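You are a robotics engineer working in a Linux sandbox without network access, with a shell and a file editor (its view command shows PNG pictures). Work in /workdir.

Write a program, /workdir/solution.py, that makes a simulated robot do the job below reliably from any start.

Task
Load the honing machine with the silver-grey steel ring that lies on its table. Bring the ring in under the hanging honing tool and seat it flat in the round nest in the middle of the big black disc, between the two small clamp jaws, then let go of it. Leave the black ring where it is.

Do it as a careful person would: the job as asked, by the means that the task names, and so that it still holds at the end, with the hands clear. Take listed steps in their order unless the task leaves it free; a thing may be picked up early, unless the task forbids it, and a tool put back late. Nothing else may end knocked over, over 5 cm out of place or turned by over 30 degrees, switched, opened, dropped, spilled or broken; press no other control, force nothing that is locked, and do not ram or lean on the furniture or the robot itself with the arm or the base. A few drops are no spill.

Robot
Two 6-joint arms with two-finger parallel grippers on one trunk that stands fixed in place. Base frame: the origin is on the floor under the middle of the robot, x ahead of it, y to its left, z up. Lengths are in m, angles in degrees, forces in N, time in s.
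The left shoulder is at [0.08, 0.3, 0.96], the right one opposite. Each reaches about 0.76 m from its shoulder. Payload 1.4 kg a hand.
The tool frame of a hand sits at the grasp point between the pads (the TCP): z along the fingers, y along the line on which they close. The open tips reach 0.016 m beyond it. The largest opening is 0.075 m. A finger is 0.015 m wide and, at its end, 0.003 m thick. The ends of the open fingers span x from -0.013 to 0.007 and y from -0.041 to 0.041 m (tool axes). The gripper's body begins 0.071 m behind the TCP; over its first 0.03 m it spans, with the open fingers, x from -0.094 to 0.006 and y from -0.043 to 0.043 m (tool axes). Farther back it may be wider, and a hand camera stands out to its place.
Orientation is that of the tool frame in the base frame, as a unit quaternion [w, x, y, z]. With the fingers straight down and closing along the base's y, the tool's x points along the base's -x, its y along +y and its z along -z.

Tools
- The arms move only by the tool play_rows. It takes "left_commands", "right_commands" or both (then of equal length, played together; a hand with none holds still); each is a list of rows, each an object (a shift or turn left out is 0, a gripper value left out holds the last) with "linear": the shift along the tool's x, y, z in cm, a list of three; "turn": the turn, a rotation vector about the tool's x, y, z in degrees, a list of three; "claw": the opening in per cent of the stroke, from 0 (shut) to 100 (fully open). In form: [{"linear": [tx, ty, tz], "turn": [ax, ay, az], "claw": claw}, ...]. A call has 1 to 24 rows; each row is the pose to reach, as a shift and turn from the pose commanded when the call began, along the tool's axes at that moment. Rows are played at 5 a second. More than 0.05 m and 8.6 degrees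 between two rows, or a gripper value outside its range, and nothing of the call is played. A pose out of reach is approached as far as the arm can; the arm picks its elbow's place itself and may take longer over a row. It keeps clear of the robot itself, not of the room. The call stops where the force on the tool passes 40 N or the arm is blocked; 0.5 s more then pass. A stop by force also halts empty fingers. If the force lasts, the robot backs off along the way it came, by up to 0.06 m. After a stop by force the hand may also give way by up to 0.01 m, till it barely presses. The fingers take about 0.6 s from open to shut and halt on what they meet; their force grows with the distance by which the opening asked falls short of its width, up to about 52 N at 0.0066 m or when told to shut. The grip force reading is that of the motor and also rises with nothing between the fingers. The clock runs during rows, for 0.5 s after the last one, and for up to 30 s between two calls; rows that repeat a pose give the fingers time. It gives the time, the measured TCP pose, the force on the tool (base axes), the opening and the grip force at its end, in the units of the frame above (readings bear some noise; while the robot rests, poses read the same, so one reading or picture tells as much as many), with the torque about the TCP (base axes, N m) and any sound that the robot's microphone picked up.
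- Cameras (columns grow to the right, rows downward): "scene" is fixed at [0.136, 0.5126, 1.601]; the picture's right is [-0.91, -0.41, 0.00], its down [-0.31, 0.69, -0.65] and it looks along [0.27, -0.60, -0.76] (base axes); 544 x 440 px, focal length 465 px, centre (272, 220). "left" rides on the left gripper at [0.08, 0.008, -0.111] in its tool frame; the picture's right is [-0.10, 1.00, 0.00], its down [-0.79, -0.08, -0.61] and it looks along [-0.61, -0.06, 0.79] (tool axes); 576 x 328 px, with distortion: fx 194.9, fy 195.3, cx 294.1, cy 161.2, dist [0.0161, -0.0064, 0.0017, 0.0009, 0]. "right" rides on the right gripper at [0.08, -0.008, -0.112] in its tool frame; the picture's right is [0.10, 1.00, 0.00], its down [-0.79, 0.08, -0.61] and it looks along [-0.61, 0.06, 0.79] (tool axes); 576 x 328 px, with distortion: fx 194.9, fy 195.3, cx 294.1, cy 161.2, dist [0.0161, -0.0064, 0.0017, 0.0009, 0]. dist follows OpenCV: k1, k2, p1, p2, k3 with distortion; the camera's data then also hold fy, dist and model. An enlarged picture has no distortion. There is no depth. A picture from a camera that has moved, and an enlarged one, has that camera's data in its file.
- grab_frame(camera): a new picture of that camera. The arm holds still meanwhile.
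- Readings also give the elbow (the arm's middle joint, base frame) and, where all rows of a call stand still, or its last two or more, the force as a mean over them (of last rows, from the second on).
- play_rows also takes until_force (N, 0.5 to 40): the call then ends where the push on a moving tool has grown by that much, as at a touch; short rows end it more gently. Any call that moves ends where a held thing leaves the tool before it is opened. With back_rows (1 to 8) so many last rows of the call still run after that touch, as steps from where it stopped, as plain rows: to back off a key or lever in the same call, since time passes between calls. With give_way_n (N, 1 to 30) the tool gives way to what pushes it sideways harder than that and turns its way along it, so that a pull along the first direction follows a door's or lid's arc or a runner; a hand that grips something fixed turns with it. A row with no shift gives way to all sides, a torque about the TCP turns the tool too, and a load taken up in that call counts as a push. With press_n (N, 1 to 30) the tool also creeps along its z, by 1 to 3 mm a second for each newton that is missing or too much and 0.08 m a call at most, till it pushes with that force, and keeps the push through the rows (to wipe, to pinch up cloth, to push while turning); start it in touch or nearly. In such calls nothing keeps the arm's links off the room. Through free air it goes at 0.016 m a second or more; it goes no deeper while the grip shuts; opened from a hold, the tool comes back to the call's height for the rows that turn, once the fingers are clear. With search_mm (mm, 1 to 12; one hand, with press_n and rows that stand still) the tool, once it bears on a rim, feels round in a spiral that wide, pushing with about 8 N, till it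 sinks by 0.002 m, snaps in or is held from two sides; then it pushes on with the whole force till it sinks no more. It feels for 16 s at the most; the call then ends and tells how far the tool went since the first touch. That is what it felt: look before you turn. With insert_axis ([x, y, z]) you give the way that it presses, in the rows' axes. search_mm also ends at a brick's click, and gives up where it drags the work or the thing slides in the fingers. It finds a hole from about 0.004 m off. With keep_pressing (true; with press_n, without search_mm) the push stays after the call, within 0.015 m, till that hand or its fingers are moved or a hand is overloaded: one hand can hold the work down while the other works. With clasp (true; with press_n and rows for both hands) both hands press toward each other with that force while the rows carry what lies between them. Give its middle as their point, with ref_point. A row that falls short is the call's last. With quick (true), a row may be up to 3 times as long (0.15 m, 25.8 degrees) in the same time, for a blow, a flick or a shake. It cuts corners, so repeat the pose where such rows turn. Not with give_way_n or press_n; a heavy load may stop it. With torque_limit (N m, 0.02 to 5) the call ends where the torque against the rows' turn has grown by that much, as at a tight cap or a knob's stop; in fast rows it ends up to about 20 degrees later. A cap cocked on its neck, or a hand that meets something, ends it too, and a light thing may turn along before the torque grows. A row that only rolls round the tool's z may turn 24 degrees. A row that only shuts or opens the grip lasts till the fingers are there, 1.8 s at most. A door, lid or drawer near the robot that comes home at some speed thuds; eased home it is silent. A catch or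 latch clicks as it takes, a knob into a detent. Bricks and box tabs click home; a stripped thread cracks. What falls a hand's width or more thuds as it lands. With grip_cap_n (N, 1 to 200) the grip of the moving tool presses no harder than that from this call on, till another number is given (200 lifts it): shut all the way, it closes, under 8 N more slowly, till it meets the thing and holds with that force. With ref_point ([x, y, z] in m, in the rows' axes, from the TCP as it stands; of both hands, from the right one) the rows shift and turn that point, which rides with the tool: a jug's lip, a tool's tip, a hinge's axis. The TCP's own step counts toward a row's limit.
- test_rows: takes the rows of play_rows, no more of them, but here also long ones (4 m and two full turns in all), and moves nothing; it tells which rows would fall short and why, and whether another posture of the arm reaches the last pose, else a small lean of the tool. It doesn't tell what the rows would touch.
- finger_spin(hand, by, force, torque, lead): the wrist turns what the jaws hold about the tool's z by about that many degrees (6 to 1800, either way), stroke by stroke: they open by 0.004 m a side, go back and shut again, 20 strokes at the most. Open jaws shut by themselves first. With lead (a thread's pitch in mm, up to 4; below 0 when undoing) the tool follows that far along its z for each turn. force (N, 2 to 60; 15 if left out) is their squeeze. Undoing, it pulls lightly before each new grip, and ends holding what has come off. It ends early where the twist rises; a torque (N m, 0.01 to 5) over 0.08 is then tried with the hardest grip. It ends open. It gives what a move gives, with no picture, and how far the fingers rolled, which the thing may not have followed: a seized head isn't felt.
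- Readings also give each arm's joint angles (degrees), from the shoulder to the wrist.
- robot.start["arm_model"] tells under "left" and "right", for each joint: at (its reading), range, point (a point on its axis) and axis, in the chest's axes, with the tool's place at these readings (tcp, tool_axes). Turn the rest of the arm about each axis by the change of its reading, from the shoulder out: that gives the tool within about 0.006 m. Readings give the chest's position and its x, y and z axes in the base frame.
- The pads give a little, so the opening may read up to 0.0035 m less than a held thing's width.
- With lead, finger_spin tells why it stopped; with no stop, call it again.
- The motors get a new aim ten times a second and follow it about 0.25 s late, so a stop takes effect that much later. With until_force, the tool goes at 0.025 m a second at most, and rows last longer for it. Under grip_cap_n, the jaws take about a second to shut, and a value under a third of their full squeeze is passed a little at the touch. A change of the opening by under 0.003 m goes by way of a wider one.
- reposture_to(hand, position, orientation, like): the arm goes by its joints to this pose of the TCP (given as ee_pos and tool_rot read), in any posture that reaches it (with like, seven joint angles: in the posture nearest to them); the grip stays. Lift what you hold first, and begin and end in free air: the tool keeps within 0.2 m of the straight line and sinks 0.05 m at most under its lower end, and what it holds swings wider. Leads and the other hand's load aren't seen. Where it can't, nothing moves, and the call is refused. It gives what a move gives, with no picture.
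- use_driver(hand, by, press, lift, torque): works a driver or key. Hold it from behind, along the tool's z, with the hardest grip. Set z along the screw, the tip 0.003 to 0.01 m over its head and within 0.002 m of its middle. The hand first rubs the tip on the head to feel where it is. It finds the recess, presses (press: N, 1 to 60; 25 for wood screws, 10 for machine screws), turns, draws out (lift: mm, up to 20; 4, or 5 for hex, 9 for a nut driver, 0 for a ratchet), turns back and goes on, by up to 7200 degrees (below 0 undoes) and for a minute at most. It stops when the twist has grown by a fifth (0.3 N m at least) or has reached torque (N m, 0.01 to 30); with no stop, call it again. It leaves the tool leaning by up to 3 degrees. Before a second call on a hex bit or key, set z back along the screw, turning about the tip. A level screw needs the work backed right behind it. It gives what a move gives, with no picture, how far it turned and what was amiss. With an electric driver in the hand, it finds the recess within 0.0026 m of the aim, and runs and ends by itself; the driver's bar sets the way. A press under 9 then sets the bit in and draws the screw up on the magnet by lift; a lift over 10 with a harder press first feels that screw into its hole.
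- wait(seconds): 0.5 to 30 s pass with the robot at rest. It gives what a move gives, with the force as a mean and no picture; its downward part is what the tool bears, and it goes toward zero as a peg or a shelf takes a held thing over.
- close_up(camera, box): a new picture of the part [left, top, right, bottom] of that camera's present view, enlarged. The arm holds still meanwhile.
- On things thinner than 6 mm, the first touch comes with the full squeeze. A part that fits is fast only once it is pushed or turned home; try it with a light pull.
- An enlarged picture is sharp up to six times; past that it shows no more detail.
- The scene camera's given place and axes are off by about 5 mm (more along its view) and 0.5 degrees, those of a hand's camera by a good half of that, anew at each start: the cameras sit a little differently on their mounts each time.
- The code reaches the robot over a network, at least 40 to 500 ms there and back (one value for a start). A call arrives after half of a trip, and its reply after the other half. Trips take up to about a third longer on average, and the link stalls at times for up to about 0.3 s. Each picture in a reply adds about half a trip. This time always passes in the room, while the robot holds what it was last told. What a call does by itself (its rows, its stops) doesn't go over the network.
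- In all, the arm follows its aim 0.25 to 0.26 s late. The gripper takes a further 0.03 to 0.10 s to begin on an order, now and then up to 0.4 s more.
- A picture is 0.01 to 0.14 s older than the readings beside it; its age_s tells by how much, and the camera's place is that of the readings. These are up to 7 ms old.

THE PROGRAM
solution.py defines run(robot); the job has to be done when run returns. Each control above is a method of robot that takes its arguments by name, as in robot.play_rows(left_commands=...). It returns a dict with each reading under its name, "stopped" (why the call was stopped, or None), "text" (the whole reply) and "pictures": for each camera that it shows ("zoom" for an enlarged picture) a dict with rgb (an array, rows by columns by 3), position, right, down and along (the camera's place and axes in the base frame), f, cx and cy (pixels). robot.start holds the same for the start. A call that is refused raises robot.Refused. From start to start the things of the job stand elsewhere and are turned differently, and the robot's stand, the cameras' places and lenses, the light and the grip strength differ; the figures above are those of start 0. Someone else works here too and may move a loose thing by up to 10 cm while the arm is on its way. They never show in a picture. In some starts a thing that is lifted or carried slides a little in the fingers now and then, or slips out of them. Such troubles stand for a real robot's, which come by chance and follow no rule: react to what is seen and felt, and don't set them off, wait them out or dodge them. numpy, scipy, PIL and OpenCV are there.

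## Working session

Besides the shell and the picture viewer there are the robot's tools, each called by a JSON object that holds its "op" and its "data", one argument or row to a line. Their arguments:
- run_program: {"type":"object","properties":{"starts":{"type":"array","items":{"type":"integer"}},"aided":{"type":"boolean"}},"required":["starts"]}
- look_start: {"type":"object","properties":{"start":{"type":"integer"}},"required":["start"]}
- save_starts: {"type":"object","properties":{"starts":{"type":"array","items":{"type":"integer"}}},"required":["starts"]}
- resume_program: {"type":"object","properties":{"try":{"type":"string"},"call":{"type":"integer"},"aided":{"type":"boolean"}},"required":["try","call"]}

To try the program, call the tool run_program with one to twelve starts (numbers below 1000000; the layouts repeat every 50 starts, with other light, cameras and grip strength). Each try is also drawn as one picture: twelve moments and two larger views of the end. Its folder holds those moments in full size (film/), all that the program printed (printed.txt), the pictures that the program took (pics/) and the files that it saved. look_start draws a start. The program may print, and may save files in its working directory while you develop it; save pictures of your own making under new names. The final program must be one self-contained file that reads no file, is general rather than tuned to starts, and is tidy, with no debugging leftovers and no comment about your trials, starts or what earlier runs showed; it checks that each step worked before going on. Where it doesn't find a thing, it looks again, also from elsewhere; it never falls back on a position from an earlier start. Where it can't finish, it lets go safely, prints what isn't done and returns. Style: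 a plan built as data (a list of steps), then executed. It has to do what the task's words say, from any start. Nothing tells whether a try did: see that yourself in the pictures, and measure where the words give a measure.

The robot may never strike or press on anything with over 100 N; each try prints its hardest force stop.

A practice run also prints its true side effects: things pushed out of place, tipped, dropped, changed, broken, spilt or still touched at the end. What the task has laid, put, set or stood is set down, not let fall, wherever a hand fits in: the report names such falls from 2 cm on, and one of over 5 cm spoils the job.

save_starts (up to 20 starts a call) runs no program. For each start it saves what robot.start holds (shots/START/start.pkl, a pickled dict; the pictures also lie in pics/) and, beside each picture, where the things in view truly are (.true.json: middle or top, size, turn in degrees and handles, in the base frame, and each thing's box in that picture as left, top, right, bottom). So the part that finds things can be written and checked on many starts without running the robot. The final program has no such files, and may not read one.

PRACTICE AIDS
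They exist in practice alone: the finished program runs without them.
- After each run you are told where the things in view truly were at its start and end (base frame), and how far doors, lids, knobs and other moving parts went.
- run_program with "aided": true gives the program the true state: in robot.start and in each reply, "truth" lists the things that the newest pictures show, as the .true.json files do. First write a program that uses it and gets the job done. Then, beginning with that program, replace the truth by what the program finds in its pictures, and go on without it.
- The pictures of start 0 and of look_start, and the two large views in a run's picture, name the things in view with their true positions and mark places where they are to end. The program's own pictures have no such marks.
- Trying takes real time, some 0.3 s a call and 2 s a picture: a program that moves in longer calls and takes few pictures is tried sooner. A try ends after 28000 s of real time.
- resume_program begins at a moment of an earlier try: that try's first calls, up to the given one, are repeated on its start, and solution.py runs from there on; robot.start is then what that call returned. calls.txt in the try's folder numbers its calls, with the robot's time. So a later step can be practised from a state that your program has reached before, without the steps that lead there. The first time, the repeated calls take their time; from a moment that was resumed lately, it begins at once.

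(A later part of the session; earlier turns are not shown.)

```bash
cd /workdir; cat src/z_debug.py; cat drops.py; head -c 5000 runs/021_start0/debug.txt; echo; cat runs/021_start0/printed.txt; head -40 runs/021_start0/calls.txt
```

```text
# ================= development logging only =================
import pickle, time
np.set_printoptions(precision=1, suppress=True, linewidth=220)
LOG = []
EXTRA = False
LINES = []
import builtins
def print(*a):
    t = ' '.join(str(x) for x in a); LINES.append(t)
    if not t.startswith((' ', '==')): builtins.print(t)
STATE = dict(step='', truth=None, t=0, job=None)
def _ang(R):
    y, r, p = Rotation.from_matrix(R).as_euler('ZXY', degrees=True); return np.array([y, (180 - p + 180) % 360 - 180, r])
def _truth():
    T = STATE['truth']
    if not T: return ''
    r = [t for t in T if t['name'] == 'raw ring']; n = STATE.get('nest')
    if not r or n is None: return ''
    return f"TRUE ring {1000*(np.array(r[0]['centre'])-n-[0,0,.011])} tilt {r[0].get('tilt')}"
class Spy:
    def __init__(s, robot):
        s._r = robot; s.start = robot.start; s.Refused = robot.Refused; s.note(robot.start)
    def note(s, o):
        STATE['truth'] = o.get('truth') or STATE['truth']; STATE['t'] = o.get('t', STATE['t']); STATE['reply'] = o if 't' in o else STATE.get('reply')
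        for t in o.get('truth') or []:
            if t['name'] == 'honing nest': STATE['nest'] = np.array(t['top'])
    def __getattr__(s, k):
        f = getattr(s._r, k)
        def g(**kw):
            STATE['calls'] = STATE.get('calls', 0) + 1
            o = f(**kw); s.note(o)
            if kw.get('camera') == 'scene' and (STATE.get('drop') or [0])[0] == 'blind': o['pictures']['scene']['rgb'] = o['pictures']['scene']['rgb'] * 0 + 80; print('FORCED BLIND')
            if o.get('stopped'): print('      STOPPED', o['stopped'], '|', o['text'][:o['text'].index('t: ')])
            elif 'sound' in o.get('text', '').lower() or 'heard' in o.get('text', '').lower(): print('      SOUND', o['text'][-200:])
            for c, p in (o.get('pictures') or {}).items():
                LOG.append(dict(tag=STATE['step'][:22], cam=kw.get('camera'), pic=p, truth=o.get('truth'), fits=[], call=STATE['calls']))
            return o
        return g
_fit = fit
def fit(view, part, guess, a, b, behind=()):
    pose, sup = _fit(view, part, guess, a, b, behind)
    name = {id(RING): 'RING', id(NEST): 'NEST', id(NEST_ON_DISC): 'NEST_ON_DISC'}.get(id(part), 'FINGERS')
    job = STATE['job']
    rel = 1000 * job.machine.inward(pose.place) if job.machine is not None else ''
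    print(f"      fit {name} sup {sup:.2f} moved {1000*(pose.place-guess.place)} turned {turn_of(pose.axes@guess.axes.T)} in-machine {rel}")
    if LOG: LOG[-1]['fits'].append(dict(name=name, guess=(guess.place, guess.axes), pose=(pose.place, pose.axes), sup=sup, spread=(a, b), cam=view.camera.place, camera=(view.camera.place, view.camera.axes), behind=[(o is RING, p.place, p.axes) for o, p in behind]))
    return pose, sup
_follow = Arm.follow
MOVES = []
def follow(self, path, load, touching):
    q0 = self.joints; trim = self.trim
    r = _follow(self, path, load, touching); goal = self.forward(path[-1])[0]
    h = turn([0, 0, -self.heading(self.pose.place)]); job = STATE['job']; m = (job.machine or Pose()).inverse() @ self.pose
    lag = self.aim - self.rest_aim(self.joints, self.load) + self.trim
    MOVES.append(dict(q0=q0, goal=path[-1], q=self.joints, lag=lag, load=load, touching=touching, trim=trim, step=STATE['step']))
    print(f"    #{STATE['calls']} t{STATE['t']} miss {1000*h@(self.pose.place-goal.place)} hand {1000*m.place} {_ang(m.axes)} ask {(path[-1]-q0).clip(-9,9)} got {(self.joints-q0).clip(-9,9)} lag {lag} elb {self.joints[2]} w {1000*self.opening:.1f} L{self.load}", _truth())
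    return r
Arm.follow = follow
_srn = Job.see_ring_and_nest
def srn(self, *a):
    r = _srn(self, *a); h = self.held.inverse()
    print(f"    SEEN ring {1000*r.place} tilt {np.degrees(r.axes[:2,2])} tip {1000*h.outward(TIP)} {_ang(h.axes)}", _truth())
    return r
Job.see_ring_and_nest = srn
_br = brightness
def brightness(view, ring):
    b = _br(view, ring); print(f"      brightness {b:.0f} white {table_brightness(view, STATE['job'].machine):.0f} at {1000*STATE['job'].machine.inward(ring.place)}"); return b
def _wrap(step):
    def f(job):
        STATE['step'] = step.name; STATE['job'] = job; print('==', step.name, 't', STATE['t'], 'call', STATE.get('calls', 0))
        r = step.action(job)
        kind, w = STATE.get('drop') or (None, None)
        if step.name == 'bring the ring before the nest' and kind == 'drop':
            STATE.pop('drop'); print('FORCED DROP at', w)
            job.carry(job.seat.shifted([w[0], w[1], 0.018]), pace=0.012)
            job.see_ring_and_nest(0.004)
            job.carry(job.seat.shifted(w), pace=0.012)
            job.arm.load = 0.0; job.arm.set_fingers(OPEN); job.check(None)
        if step.name == 'check the hold' and kind in ('put', 'fall'):
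            STATE.pop('drop'); print('FORCED', kind, w)
            spot = job.facing(w, 0.7)
            if kind == 'put':
                job.carry(spot.shifted(0.04 * UP)); job.carry(spot, pace=0.008, touching=True); job.arm.nudge(load=0.0, touching=True)
            else: job.carry(spot)
            job.arm.load = 0.0; job.arm.set_fingers(OPEN); job.check(None)
        if step.name == 'look over the table' and kind == 'stale':
            STATE.pop('drop'); print('FORCED STALE', w); job.ring = job.ring.shifted(w)
        if step.name == 'line up with the ring' and kind == 'late':
            STATE.pop('drop'); print('FORCED LATE', w); job.ring = job.ring.shifted(w); job.grip = job.grip.shifted(w)
            job.go(approach(job.grip, 0.048, 0.005))
        if EXTRA and step.name == 'look over the table':
            for places in ODD_PLACES:
                STATE['step'] = 'odd'
                v = job.arm.look(np.vstack([(job.machine @ g).outward(RING.hull(0.013)) for g in places]))
                LOG[-1].update(camera=(v.camera.place, v.camera.axes), machine=(job.machine.place, job.machine.axes))
        if step.name == 'line up with the ring': print('    grip', _ang(job.grip.axes), 1000 * job.machine.inward(job.grip.outward(TIP)), 'ring', 1000 * job.machine.inward(job.ring.place), np.degrees(job.ring.axes[:2, 2]), _truth())
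        if step.name in ('check the hold', 'bring the ring before the nest') and job.held is not None:
            h = job.held.inverse(); print('    held tip', 1000 * h.outward(TIP), _ang(h.axes), 'cost %.2f' % job.best_seat(job.held)[1], 'reach %.1f' % (1000 * job.arm.spare_reach(job.machine @ job.best_seat(job.held)[0] @ h)), 'seat', turn_of(job.best_seat(job.held)[0].axes))
        return r
    return step._replace(action=f)
PLAN = [_wrap(s) for s in PLAN]
_run = run
DROPS = {}
def run(robot):
    for t in robot.start.get('truth') or []:
        if t['name'] == 'raw ring': STATE['drop'] = DROPS.get(tuple(np.round(np.array(t['centre'][:2]) * 1000).astype(int).tolist()))
    try: _run(Spy(robot))
    finally: pickle.dump(LOG, open('log.pkl', 'wb')); pickle.dump(MOVES, open('moves.pkl', 'wb')); open('debug.txt', 'w').write('\n'.join(LINES) + '\n')
import sys,glob,json,numpy as np
def key(s):
    T=json.load(open(glob.glob(f'/workdir/shots/{s%50}/**/*scene*.true.json',recursive=True)[0])); T=T if isinstance(T,list) else T.get('things',T)
    c=[t for t in T if t['name']=='raw ring'][0]['centre']; return tuple(np.round(np.array(c[:2])*1000).astype(int).tolist())
D=eval(sys.argv[1])
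open('/workdir/solution.py','a').write('\nDROPS = '+repr({key(s):(v[0],tuple(x/1000 for x in v[1:])) for s,v in D.items()})+'\n')
== find the nest t 0.0 call 0
FORCED BLIND
      fit NEST sup 0.00 moved [0. 0. 0.] turned [0. 0. 0.] in-machine 
    #2 t3.1 miss [ -1.6  -0.3 -55.7] hand [ 305.2  301.9 1030.7] [ 0.5 -0.2  0.2] ask [-0.1  1.1 -9.   9.  -0.1  0.1] got [-0.1 -2.8 -9.   9.  -0.2  0.4] lag [ -0.2   4.8 -18.3  14.   -0.1  -0.2] elb 88.0 w 74.9 L0.0 TRUE ring [-214.  -90.  -30.] tilt 0
    #3 t7.1 miss [  0.7   0.7 -50.4] hand [ 307.5  302.9 1036. ] [-37.6  25.6   0.9] ask [-5.  -9.   1.6 -5.  -9.  -9. ] got [-5. -9.  9. -9. -9. -9.] lag [ -0.2   4.1 -16.1  12.1  -0.5  -0.3] elb 105.2 w 74.9 L0.0 TRUE ring [-214.  -90.  -30.] tilt 0
      fit NEST sup 0.56 moved [-3.1  2.6  1.5] turned [ 0.1 -0.2  0. ] in-machine 
    #5 t12.6 miss [ -1.5   0.7 -80. ] hand [ 395.6 -300.2 1005.5] [ 0.1 -0.5  0.3] ask [ 0.  9. -9.  9. -0.  0.] got [ 0.1 -1.1 -9.   9.  -0.1  0. ] lag [ -0.   14.1 -41.9  28.1  -0.1   0.1] elb 67.4 w 75.1 L0.0 TRUE ring [-214.  -90.  -30.] tilt 0
    #6 t16.8 miss [ -1.9  -0.2 -76.5] hand [ 395.2 -301.1 1009. ] [44.9 25.1  0.2] ask [-3.9 -9.   1.8 -3.7 -9.  -9. ] got [-4. -9.  9. -9. -9. -9.] lag [ -0.1   4.9 -24.7  19.6  -0.1  -0.2] elb 93.1 w 75.1 L0.0 TRUE ring [-214.  -90.  -30.] tilt 0
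      fit NEST sup 0.57 moved [ 4.9  5.3 -1.2] turned [0.  0.1 0. ] in-machine 
== choose the arm t 16.8 call 7
      fit FINGERS sup 0.71 moved [-1.9 -0.6  0.7] turned [0. 0. 0.] in-machine [-223.6 -273.   120.9]
== free the hand t 16.8 call 8
== look over the table t 16.8 call 8
    #9 t23.9 miss [ -2.    0.4 -82.6] hand [-281.8  -40.9   17.4] [ 8.1 37.3 -0.7] ask [ 9.  -5.9  9.  -9.   9.   9. ] got [ 9.  -1.5  9.  -9.   9.   9. ] lag [  0.1  -3.2 -15.1  18.7   0.4   0.3] elb 122.5 w 75.1 L0.0 TRUE ring [-214.  -90.  -30.] tilt 0
      fit NEST_ON_DISC sup 0.58 moved [ 15.7   2.5 -19.8] turned [-1.   2.3  2.1] in-machine [ 15.7   2.5 -14.8]
      fit NEST_ON_DISC sup 0.58 moved [15.3  2.3 -4.5] turned [-1.1  2.2  1.9] in-machine [ 15.3   2.3 -14.5]
      fit NEST_ON_DISC sup 0.58 moved [14.8  2.2 10.8] turned [-1.   2.2  2.3] in-machine [ 14.8   2.2 -14.2]
      fit NEST_ON_DISC sup 0.58 moved [ 15.    2.2 -34.3] turned [-1.   2.2  2. ] in-machine [ 15.    2.2 -14.3]
      fit RING sup 0.67 moved [ 9.   5.8 -1.5] turned [-0.2  0.8  0. ] in-machine [-167.   153.8  -31.5]
      fit RING sup 0.54 moved [ 2.2  0.3 -0.5] turned [-0.2  1.4  0. ] in-machine [-215.8  -87.7  -30.5]
      fit RING sup 0.49 moved [-3.3 -1.4  5.7] turned [ 5.  -4.9  0. ] in-machine [-223.3  270.6  -24.3]
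      brightness 28 white 152 at [-167.   153.8  -31.5]
      brightness 93 white 152 at [-215.8  -87.7  -30.5]
      brightness 117 white 152 at [-223.3  270.6  -24.3]
      brightness 28 white 152 at [-167.   153.8  -31.5]
      brightness 93 white 152 at [-215.8  -87.7  -30.5]
      brightness 117 white 152 at [-223.3  270.6  -24.3]
      fit RING sup 0.50 moved [1.2 0.2 0.2] turned [ 0.4 -2.1 -0. ] in-machine [-214.6  -87.5  -30.3]
      brightness 135 white 182 at [-214.6  -87.5  -30.3]
      fit RING sup 0.22 moved [-4.2 -4.6  1.2] turned [0.6 0.6 0.1] in-machine [-227.5  265.9  -23.1]
      fit RING sup 0.31 moved [-1.9 -1.5 -4.4] turned [-5.  -2.8 -0.7] in-machine [-142.   136.7  -26.5]
      fit RING sup 0.32 moved [ 1.7  2.  -3.2] turned [-8.7 -0.7 -1.9] in-machine [-145.4  130.1  -25.3]
      fit RING sup 0.33 moved [-3.1  8.1 -3.9] turned [-3.2  6.  -1.6] in-machine [-156.7  125.7  -26. ]
      fit RING sup 0.20 moved [0.6 1.7 0.8] turned [-1.   8.7 -1.3] in-machine [-158.8  108.4  -21.3]
      fit RING sup 0.21 moved [ 4.  -0.7  1.6] turned [ 9.9 10.1  1.4] in-machine [-160.7   94.9  -20.5]
      fit RING sup 0.21 moved [-2.4  5.6  4.2] turned [ 8.4 11.8  1. ] in-machine [-171.9   89.9  -17.9]
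      fit RING sup 0.19 moved [-0.  -2.5  2.7] turned [9.4 5.2 2. ] in-machine [-173.6   70.1  -19.4]
      fit RING sup 0.19 moved [ 0.2 -6.8 -2. ] turned [-1.8 -1.  -0.4] in-machine [-176.8   54.   -24.1]
      fit RING sup 0.25 moved [ 0.1 -3.4  2.4] turned [10.6  4.5  2.6] in-machine [-179.8   45.4  -19.7]
      fit RING sup 0.27 moved [-1.3 -0.2  0.2] turned [ 4.5 -4.9  1.4] in-machine [-183.5   36.6  -21.9]
      fit RING sup 0.32 moved [ 3.9 -4.1 10.9] turned [5.8 3.4 1.5] in-machine [-179.9   20.5  -11.2]
      fit RING sup 0.30 moved [-3.2  3.  -7.4] turned [-2.5  5.8 -0.8] in-machine [-187.9   15.3  -29.5]
      fit RING sup 0.30 moved [ 4.7 -3.8 10.6] turned [-2.5  3.  -0.7] in-machine [-180.3   -3.8  -11.5]
      fit RING sup 0.32 moved [-1.5 -2.3 -3.1] turned [-5.6 -2.6 -1.6] in-machine [-186.2  -14.6  -25.3]
      fit RING sup 0.35 moved [-2.1 -2.1 -3.1] turned [ 7.6 -0.7  2. ] in-machine [-185.8  -26.7  -25.2]
      fit RING sup 0.33 moved [ 0.7 -2.1 -1.3] turned [-4.2  7.6 -0.8] in-machine [-181.4  -38.9  -23.4]
      fit RING sup 0.32 moved [ 1.2  5.8 -0.9] turned [-3.   4.5 -0.6] in-machine [-178.8  -43.1  -23. ]
      fit RING sup 0.30 moved [-0.3  2.6 -7.8] turned [-3.6  2.2 -0.8] in-machine [-177.3  -58.2  -29.9]
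      fit RING sup 0
FORCED BLIND
line up with the ring: the ring is no longer where it was
free the hand: the arm was stopped (stopped in row 3 (right hand): the force on the tool passed its limit at 43 N (the readings are from after the stop); the commanded pose is now the measured one)
lower the ring into the nest: the ring has not gone into the nest
lower the ring into the nest: the ring has not gone into the nest
lower the ring into the nest: the ring has not gone into the nest
lower the ring into the nest: the ring has not gone into the nest
lower the ring into the nest: the ring has not gone into the nest
lower the ring into the nest: the ring has not gone into the nest
Not done: lower the ring into the nest; let go; check the seat; withdraw
1 0.1 s grab_frame
2 3.1 s play_rows
3 7.1 s play_rows
4 7.2 s grab_frame
5 12.6 s play_rows
6 16.8 s play_rows
7 16.8 s grab_frame
8 20.2 s close_up
9 23.9 s play_rows
10 23.9 s grab_frame
11 25.6 s close_up
12 25.8 s close_up
13 26.1 s close_up
14 28.4 s close_up
15 35.4 s play_rows
16 35.4 s close_up
17 36.8 s play_rows
18 39.9 s play_rows
19 44.2 s play_rows
20 46.8 s play_rows
21 46.8 s grab_frame
22 47.5 s close_up
23 50.8 s play_rows
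24 50.9 s close_up
25 52.9 s play_rows
26 52.9 s close_up
27 55.9 s play_rows
28 57.3 s play_rows
29 58.6 s play_rows
30 60.0 s play_rows
31 61.6 s play_rows
32 63.4 s play_rows
33 65.6 s play_rows
34 65.6 s close_up
35 70.1 s play_rows
36 70.2 s close_up
37 74.5 s play_rows
38 74.6 s close_up
39 77.2 s play_rows
40 77.2 s close_up
```

```bash
cd /workdir; cat src/a_vision.py src/b_things.py
```

```text
"""Load the honing machine: seat the silver-grey ring in the nest under the honing tool.

The ring and the nest are found by fitting their edges to camera pictures. The hand comes in steeply
slanted, so that it passes under the honing tool, and is steered by what its own camera sees.
Lengths are in m and angles in degrees unless a table says otherwise.
"""

from collections import Counter, namedtuple
from itertools import product

import cv2
import numpy as np
from scipy.spatial.transform import Rotation

# ---------------------------------------------------------------------------------------- geometry

UP = np.array([0.0, 0.0, 1.0])


def unit(v):
    return v / np.maximum(np.linalg.norm(v, axis=-1, keepdims=True), 1e-12)


def turn(vector):
    """Rotation matrix of a rotation vector."""
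    return cv2.Rodrigues(np.radians(np.array(vector, float)))[0]


def turn_of(matrix):
    """Rotation vector of a rotation matrix."""
    return Rotation.from_matrix(matrix).as_rotvec(degrees=True)


def bearing(vector):
    return np.degrees(np.arctan2(vector[1], vector[0]))


def hand_axes(yaw, slant):
    """Tool axes with the fingers slanted from straight down towards the yaw, closing level."""
    return turn([0, 0, yaw]) @ turn([0, 180 - slant, 0])


class Pose:
    """A place and three axes."""

    def __init__(self, place=(0, 0, 0), axes=np.eye(3)):
        self.place, self.axes = np.array(place, float), np.array(axes, float)

    def __matmul__(self, other):
        return Pose(self.outward(other.place), self.axes @ other.axes)

    def inverse(self):
        return Pose(-self.place @ self.axes, self.axes.T)

    def outward(self, points):
        return np.asarray(points) @ self.axes.T + self.place

    def inward(self, points):
        return (np.asarray(points) - self.place) @ self.axes

    def shifted(self, shift):
        return Pose(self.place + shift, self.axes)

    def towards(self, other, share):
        swing = turn_of(other.axes @ self.axes.T)
        return Pose(self.place + share * (other.place - self.place), turn(share * swing) @ self.axes)

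    def steps_to(self, other, shift, swing):
        """How many steps of at most this shift and swing lead to the other pose."""
        return max(np.linalg.norm(other.place - self.place) / shift,
                   np.linalg.norm(turn_of(other.axes @ self.axes.T)) / swing)

    def tilt(self):
        return np.degrees(np.arccos(np.clip(self.axes[2, 2], -1, 1)))


# ------------------------------------------------------------------------------------------ vision

class View:
    """A picture together with its camera."""

    def __init__(self, picture):
        self.camera = Pose(picture["position"], np.array([picture["right"], picture["down"], picture["along"]]).T)
        self.dist = picture.get("dist")
        self.focal = np.array([picture["f"], picture.get("fy", picture["f"])], float)
        self.centre = np.array([picture["cx"], picture["cy"]], float) - (0.5 if self.dist is None else 0.0)
        self.grey = np.asarray(picture["rgb"], np.float32).mean(axis=2)
        self.tone = cv2.GaussianBlur(np.log(self.grey + 30.0), (0, 0), 0.6)
        self.size = np.array(self.grey.shape[::-1])

    def project(self, points):
        local = self.camera.inward(points)
        xy = np.clip(local[..., :2] / np.maximum(local[..., 2:], 1e-3), -2.0, 2.0)
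        if self.dist is not None:
            k1, k2, p1, p2, k3 = self.dist
            x, y, r2 = xy[..., 0], xy[..., 1], (xy ** 2).sum(-1)
            gain = 1 + r2 * (k1 + r2 * (k2 + r2 * k3))
            xy = np.stack([x * gain + 2 * p1 * x * y + p2 * (r2 + 2 * x * x),
                           y * gain + 2 * p2 * x * y + p1 * (r2 + 2 * y * y)], -1)
        return xy * self.focal + self.centre

    def shows(self, pixels, margin=2):
        return ((pixels >= margin) & (pixels <= self.size - 1 - margin)).all(-1)

    def sample(self, image, pixels):
        flat = pixels.reshape(len(pixels), -1, 2).astype(np.float32)
        values = cv2.remap(image, flat, None, cv2.INTER_LINEAR, borderMode=cv2.BORDER_REPLICATE)
        return values.reshape(pixels.shape[:-1])

    def box_round(self, points):
        """The box of the picture's shape that holds the points, enlarging six times at most."""
        pixels = self.project(points)
        low, high = pixels.min(0), pixels.max(0)
        size = self.size * np.clip(((high - low) / self.size).max(), 1 / 6, 0.9)
        corner = np.clip((low + high - size) / 2, 0, self.size - 1 - size)
        return [int(v) for v in (*corner, *(corner + size))]


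def circle(radius, height, count=24, shift=0.0, arc=(0, 360)):
    angle = np.radians(np.linspace(*arc, count + 1))
    return np.c_[shift + radius * np.cos(angle), radius * np.sin(angle), np.full(count + 1, height)]


class Turned:
    """A round part, given in mm by its section (radius, height), its edge circles (radius, height),
    its walls (radius, bottom, top) and any further edge lines."""

    CELL = 0.00025

    def __init__(self, section, circles, walls, lines=()):
        self.walls, self.lines, self.round = walls, list(lines), not lines
        for radius, height in circles:
            count = int(np.clip(radius * 1.2, 18, 90))
            self.lines.append(circle(radius * (1 + (np.pi / count) ** 2 / 3), height, count))
        section = np.array(section) / 1000
        (self.radius, self.top), self.bottom = section.max(0), section[:, 1].min()
        self.low = self.bottom - 0.002
        cells = np.round((section - [0, self.low]) / self.CELL).astype(np.int32)
        mask = np.zeros(cells.max(0)[::-1] + 8, np.uint8)
        cv2.fillPoly(mask, [cells], 1)
        self.mask = cv2.erode(mask, np.ones((3, 3), np.uint8)) > 0

    def hull(self, margin):
        """Points that enclose the part with a margin."""
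        return np.vstack([circle(self.radius + margin, z) for z in (self.bottom - margin, self.top + margin)])

    def hides(self, points, eye):
        """Which points this part hides from the eye, both in its own frame."""
        steps = np.r_[np.arange(0.0007, 0.01, 0.0007), np.arange(0.01, 0.14, 0.002)]
        ray = points[:, None] + unit(eye - points)[:, None] * steps[:, None]
        col = np.round(np.hypot(ray[..., 0], ray[..., 1]) / self.CELL).astype(int)
        row = np.round((ray[..., 2] - self.low) / self.CELL).astype(int)
        rows, cols = self.mask.shape
        return self.mask[row.clip(0, rows - 1), col.clip(0, cols - 1)].any(1)

    def edges(self, eye):
        """Starts and ends of the short edge pieces seen from the eye."""
        lines = list(self.lines)
        for radius, bottom, top in self.walls:
            spread = np.arccos(min(1.0, radius / 1000 / np.hypot(*eye[:2])))
            for angle in np.arctan2(eye[1], eye[0]) + np.array([-spread, spread]):
                x, y = radius * np.cos(angle), radius * np.sin(angle)
                lines.append(np.linspace([x, y, bottom], [x, y, top], int((top - bottom) / 2.5) + 1))
        starts, ends = np.vstack([line[:-1] for line in lines]) / 1000, np.vstack([line[1:] for line in lines]) / 1000
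        seen = ~self.hides((starts + ends) / 2, eye)
        return starts[seen], ends[seen]


class Fingers:
    """The outline of the open fingers in the tool frame, from that of one finger in mm."""

    round = False

    def __init__(self, opening, outline):
        starts, ends = [], []
        for a, b in zip(outline[:-1], outline[1:]):
            line = np.linspace(a, b, int(np.linalg.norm(np.subtract(a, b)) / 2.5) + 2) / 1000 + [0, opening / 2, 0]
            starts += [line[:-1], line[:-1] * [1, -1, 1]]
            ends += [line[1:], line[1:] * [1, -1, 1]]
        self.starts, self.ends = np.vstack(starts), np.vstack(ends)

    def edges(self, eye):
        return self.starts, self.ends


def edge_peaks(view, a, b, normal, reach):
    """Offsets and strengths of the contrast steps across the picture pieces from a to b."""
    offsets = np.arange(-reach - 2, reach + 3)
    along = a[:, None] + (b - a)[:, None] * np.linspace(0.05, 0.95, 8)[:, None]
    across = along[:, :, None] + normal[:, None, None] * offsets[:, None]
    profile = view.sample(view.tone, across).mean(1)
    slope = np.abs(profile[:, 2:] - profile[:, :-2]) / 2
    before, here, after = slope[:, :-2], slope[:, 1:-1], slope[:, 2:]
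    peak = (here > before) & (here >= after) & (here > 0.004)
    shift = np.where(peak, 0.5 * (before - after) / np.minimum(before - 2 * here + after, -1e-9), 0)
    strength = np.where(peak, here / (here + 0.025), 0)
    best = np.argsort(-strength, axis=1)[:, :max(3, reach // 3)]
    return np.take_along_axis(offsets[2:-2] + shift, best, 1), np.take_along_axis(strength, best, 1)


def fit(view, part, guess, place_spread, turn_spread, behind=()):
    """The pose near the guess at which the part's edges lie best on the picture's, and its support (0 to 1).

    The spreads tell how far off the guess may be; behind lists the (part, pose) that may hide it.
    """
    scale = np.array([place_spread] * 3 + [turn_spread] * 2 + [0 if part.round else turn_spread])
    rng = np.random.default_rng(0)

    def posed(x):
        return Pose(guess.place + x[:3] * scale[:3], guess.axes @ turn(x[3:] * scale[3:]))

    state, support = np.zeros(6), 0.0
    for width in (1.0, 0.35, 0.1, 0.03):
        pose = posed(state)
        starts, ends = part.edges(pose.inward(view.camera.place))
        middles = (starts + ends) / 2
        a, b, m = (view.project(pose.outward(p)) for p in (starts, ends, middles))
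        keep = view.shows(m) & (np.linalg.norm(b - a, axis=1) > 0.2)
        for other, at in behind:
            keep &= ~other.hides(at.inward(pose.outward(middles)), at.inward(view.camera.place))
        if keep.sum() < 12:
            return guess, 0.0
        a, b, m, middles = a[keep], b[keep], m[keep], middles[keep]
        normal = unit(b - a)[:, ::-1] * [-1, 1]
        jac = np.stack([((view.project(posed(state + d).outward(middles)) - m) * normal).sum(1)
                        for d in 0.01 * np.eye(6)], 1) / 0.01
        travel = width * np.percentile(np.linalg.norm(jac, axis=1), 90)
        offsets, strength = edge_peaks(view, a, b, normal, int(np.clip(2.5 * travel, 5, 110)))

        def match(steps, blur):
            miss = offsets - (steps @ jac.T)[..., None]
            pull = strength * np.exp(-0.5 * (miss / blur) ** 2)
            nearest = pull.argmax(-1)[..., None]
            weight = np.take_along_axis(pull, nearest, -1)[..., 0]
            score = weight.sum(-1) - 0.5 * ((state + steps) ** 2).sum(-1)
            return score, weight, np.take_along_axis(miss, nearest, -1)[..., 0]

        blur = max(1.0, travel / 5)
        steps = np.vstack([np.zeros(6), width * rng.normal(size=(int(3000 * width), 6))])
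        scores = np.concatenate([match(chunk, blur)[0] for chunk in np.array_split(steps, 10)])
        steps = np.vstack([steps[:1], steps[np.argsort(-scores)[:int(60 * width) + 4]]])
        for blur in np.geomspace(blur, max(0.9, blur / 4), 10):
            _, weight, miss = match(steps, blur)
            weight = weight / blur ** 2
            hessian = np.einsum("ng,gi,gj->nij", weight, jac, jac) + np.eye(6)
            steps += np.linalg.solve(hessian, ((weight * miss) @ jac - state - steps)[..., None])[..., 0]
        score, weight, _ = match(steps, blur)
        state, support = state + steps[score.argmax()], float(weight[score.argmax()].mean())
    return posed(state), support


def best_fit(view, part, tries, behind=()):
    """The best fit from these (guess, place spread, turn spread); the first clear one ends the search."""
    best = None, -1.0
    for guess, place_spread, turn_spread in tries:
        best = max(best, fit(view, part, guess, place_spread, turn_spread, behind), key=lambda found: found[1])
        if best[1] > 0.62:
            break
    return best


def circle_votes(view, frame, area, circles):
    """Likely centres of a set of level circles, best first, as (score, x, y) in the frame.

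    A circle is (radius, height, shift along x, dark inside, first and last angle).
    """
    cell = 0.002
    pad = int(max(c[0] + abs(c[2]) for c in circles) / cell) + 3
    xs, ys = (np.arange(round(lo / cell) - pad, round(hi / cell) + pad + 1) * cell for lo, hi in area)
    x, y = np.meshgrid(xs, ys, indexing="ij")
    total = np.zeros(x.shape, np.float32)
    for radius, height, shift, dark_inside, arc in circles:
        pixels = view.project(frame.outward(np.stack([x, y, np.full_like(x, height)], -1)))
        flat = cv2.GaussianBlur(view.sample(view.tone, pixels), (0, 0), 0.8)
        gx, gy = (g * view.shows(pixels) for g in np.gradient(flat))
        power = gx ** 2 + gy ** 2 + 0.02 ** 2
        angle = np.radians(np.linspace(*arc, 360))
        if dark_inside:
            pairs = [(gx / np.sqrt(power), np.cos(angle)), (gy / np.sqrt(power), np.sin(angle))]
        else:
            pairs = [((gx ** 2 - gy ** 2) / power, np.cos(2 * angle)), (2 * gx * gy / power, np.sin(2 * angle))]
        cells = np.round(pad + np.array([shift + radius * np.cos(angle), radius * np.sin(angle)]) / cell).astype(int)
        for field, weights in pairs:
            kernel = np.zeros((2 * pad + 1, 2 * pad + 1), np.float32)
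            np.add.at(kernel, tuple(cells), weights / len(angle) / len(circles))
            total += cv2.filter2D(field.astype(np.float32), -1, kernel)
    inner = np.s_[pad:-pad, pad:-pad]
    total, x, y = total[inner], x[inner], y[inner]
    peaks = total == cv2.dilate(total, np.ones((15, 15), np.uint8))
    return sorted(zip(total[peaks], x[peaks], y[peaks]), reverse=True)


# ------------------------------------------------------------------------- the shapes of the things
# The machine's frame has its origin in the middle of the nest's floor, x away from the robot, z up.
# A ring's frame has its origin in the middle of its lower face.

TABLE, DISC, RIM = -0.030, -0.018, 0.010
DISC_SHIFT, DISC_RADIUS = 0.05, 0.22
FULL = (0, 360)

RING = Turned(section=[(13.9, 1), (15, 0), (29.2, 0), (30, 0.9), (30, 21.1), (29.2, 22), (15, 22), (13.9, 21)],
              circles=[(29.25, 22), (30, 21.15), (14.9, 22), (13.9, 20.9), (30, 0.9), (29.15, 0)],
              walls=[(30, 1, 21)])
NEST_SHAPE = dict(section=[(17, -18), (47, -18), (47, -1), (46, 0), (44, 0), (44, 9), (43, 10), (33.4, 10),
                           (32, 8.5), (32, 0), (17, 0)],
                  circles=[(42.9, 10), (43.9, 9), (33.35, 10), (31.85, 8.5), (31.85, 0), (43.9, 0), (46, 0),
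                           (47, -1), (47, -18)],
                  walls=[(43.9, 0, 9), (47, -18, -1)])
NEST = Turned(**NEST_SHAPE)
NEST_ON_DISC = Turned(**NEST_SHAPE, lines=[circle(220, -30, 80, 50, (130, 230)), circle(220, -18, 80, 50, (115, 245))])
NEST_CIRCLES = [(DISC_RADIUS, (TABLE + DISC) / 2, DISC_SHIFT, True, (115, 245)),
                (0.044, RIM, 0, False, FULL), (0.033, RIM, 0, False, FULL)]

FINGER_OUTLINE = [(-19.7, 0, -0.7), (-9.3, 0, 11.3), (-4.7, 0, 16.2), (5.5, 0, 16), (6.3, 2.6, 16.3),
                  (5.8, 7.7, -10.7), (5.9, 14.7, -27.9)]

# What the hand must keep clear of: boxes (two corners, mirrored in y) and upright drums (x, y, radius, bottom, top).
BOXES = [((-0.265, 0.0, -0.100), (0.300, 0.290, TABLE)),  # table
         ((-0.265, 0.0, -0.100), (-0.257, 0.290, -0.020)),  # its front lip
         ((-0.265, 0.282, -0.100), (0.300, 0.290, -0.020)),  # its side lips
         ((-0.013, 0.051, 0.010), (0.013, 0.080, 0.026)),  # clamp jaws
         ((-0.023, 0.080, DISC), (0.023, 0.220, 0.045)),  # clamp cylinders
         ((-0.090, 0.215, TABLE), (0.070, 0.290, 0.080)),  # valve blocks
         ((0.030, 0.037, 0.058), (0.070, 0.140, 0.120))]  # oil nozzles
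DRUMS = [(DISC_SHIFT, 0.0, DISC_RADIUS, TABLE, DISC),  # disc
         (0.0, 0.0, 0.013, 0.162, 0.400)]  # honing tool
NEST_DRUM = (0.0, 0.0, NEST.radius, DISC, RIM)

# The hand, in mm in the tool frame; a finger's y counts from its pad.
TIP = np.array([0.0055, 0.0, 0.016])
FINGER_EDGES = [[(6, 0, 16), (6, 3, 16), (6, 8, -11), (6, 15, -28), (6, 26, -55)],
                [(-5, 0, 16), (-20, 0, -1), (-50, 0, -35)]]
BODY = list(product((-94, -50, 6), (-43, -14, -7, 0, 7, 14, 43), (-60, -71, -101)))
CAMERA_CASE = list(product((-11, 11), (-11, 11), (-22, 0)))


def room(points, drums):
    """The least distance of these points, in the machine's frame, from the machine and further drums."""
    mirrored = np.c_[points[:, 0], np.abs(points[:, 1]), points[:, 2]]
    gaps = [np.maximum(low - mirrored, mirrored - high) for low, high in np.array(BOXES)]
    gaps += [np.c_[np.hypot(points[:, 0] - x, points[:, 1] - y) - radius,
                   np.maximum(bottom - points[:, 2], points[:, 2] - top)]
             for x, y, radius, bottom, top in DRUMS + drums]
    return min((np.linalg.norm(gap.clip(0), axis=1) + gap.max(1).clip(None, 0)).min() for gap in gaps)


def hold(slant, past):
    """The hand's pose in a ring's frame: lower tip corners at half height, this far past its middle."""
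    axes = hand_axes(0, slant)
    return Pose([past, 0, RING.top - 0.0105] - axes @ TIP, axes)


def approach(hand, over, behind):
    """The hand's pose this far over and behind its grip."""
    return hand.shifted(over * UP - behind * unit(np.cross(hand.axes[:, 1], UP)))


def pinched(ring, across):
    """A ring's pose once fingers that close along across have squared it; that is then its y."""
    up = unit(ring.axes[:, 2] - across * (across @ ring.axes[:, 2]))
    return Pose(ring.place + (ring.axes[:, 2] - up) * RING.top / 2, np.c_[np.cross(across, up), across, up])


def leaning(step_x, step_radius, low, high, side, gap):
    """A ring that stands on the level low and leans across a gap on the edge of a round step."""
    tilt = np.degrees(np.arctan2(high - low, gap))
    foot = Pose([step_x, 0, low], turn([0, 0, side])) @ Pose([step_radius + gap, 0, 0], turn([0, tilt, 0]))
    return foot @ Pose([-RING.radius, 0, 0])


# Where a ring may come to rest other than flat on the table or the disc; each group fits into one picture.
ODD_PLACES = [[leaning(DISC_SHIFT, DISC_RADIUS, TABLE, DISC, side, 0.044) for side in range(144, 217, 3)],
              [Pose([0, 0, 0.002])]
              + [Pose([x, y, RIM]) for x in (0.0, -0.018, -0.036, 0.018) for y in (0.0, -0.018, 0.018)]
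              + [leaning(0, 0.044, DISC, RIM, side, gap) for side in range(120, 241, 15) for gap in (0.03, 0.046)]]


def lying_rings(view, machine):
    """Poses of the rings that seem to lie flat on the table or on the disc, the clearest first."""
    found = []
    for floor, area in ((TABLE, ((-0.25, 0.0), (-0.28, 0.28))), (DISC, ((-0.18, -0.01), (-0.2, 0.2)))):
        circles = [(0.0143, floor + RING.top, 0, True, FULL), (0.0297, floor + RING.top, 0, False, FULL),
                   (RING.radius, floor, 0, False, FULL)]
        spots = [(x, y) for score, x, y in circle_votes(view, machine, area, circles)
                 if score > 0.3 and np.hypot(x, y) > 0.06
                 and (np.hypot(x - DISC_SHIFT, y) < DISC_RADIUS) == (floor == DISC)]
        found += [fit(view, RING, machine @ Pose([x, y, floor]), 0.003, 2) for x, y in spots[:3]]
    return [ring for ring, support in sorted(found, key=lambda f: -f[1]) if support > 0.45]


def brightness(view, ring):
    """How light a ring's upper face and near wall look."""
    side = bearing(ring.inward(view.camera.place))
    points = np.vstack([circle(0.022, RING.top), circle(RING.radius, RING.top / 2, arc=(side - 60, side + 60))])
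    return np.percentile(view.sample(view.grey, view.project(ring.outward(points))), 70)


def table_brightness(view, machine):
    pixels = view.project(machine.outward(np.linspace([-0.225, -0.25, TABLE], [-0.225, 0.25, TABLE], 40)))
    return np.percentile(view.sample(view.grey, pixels), 70)
```

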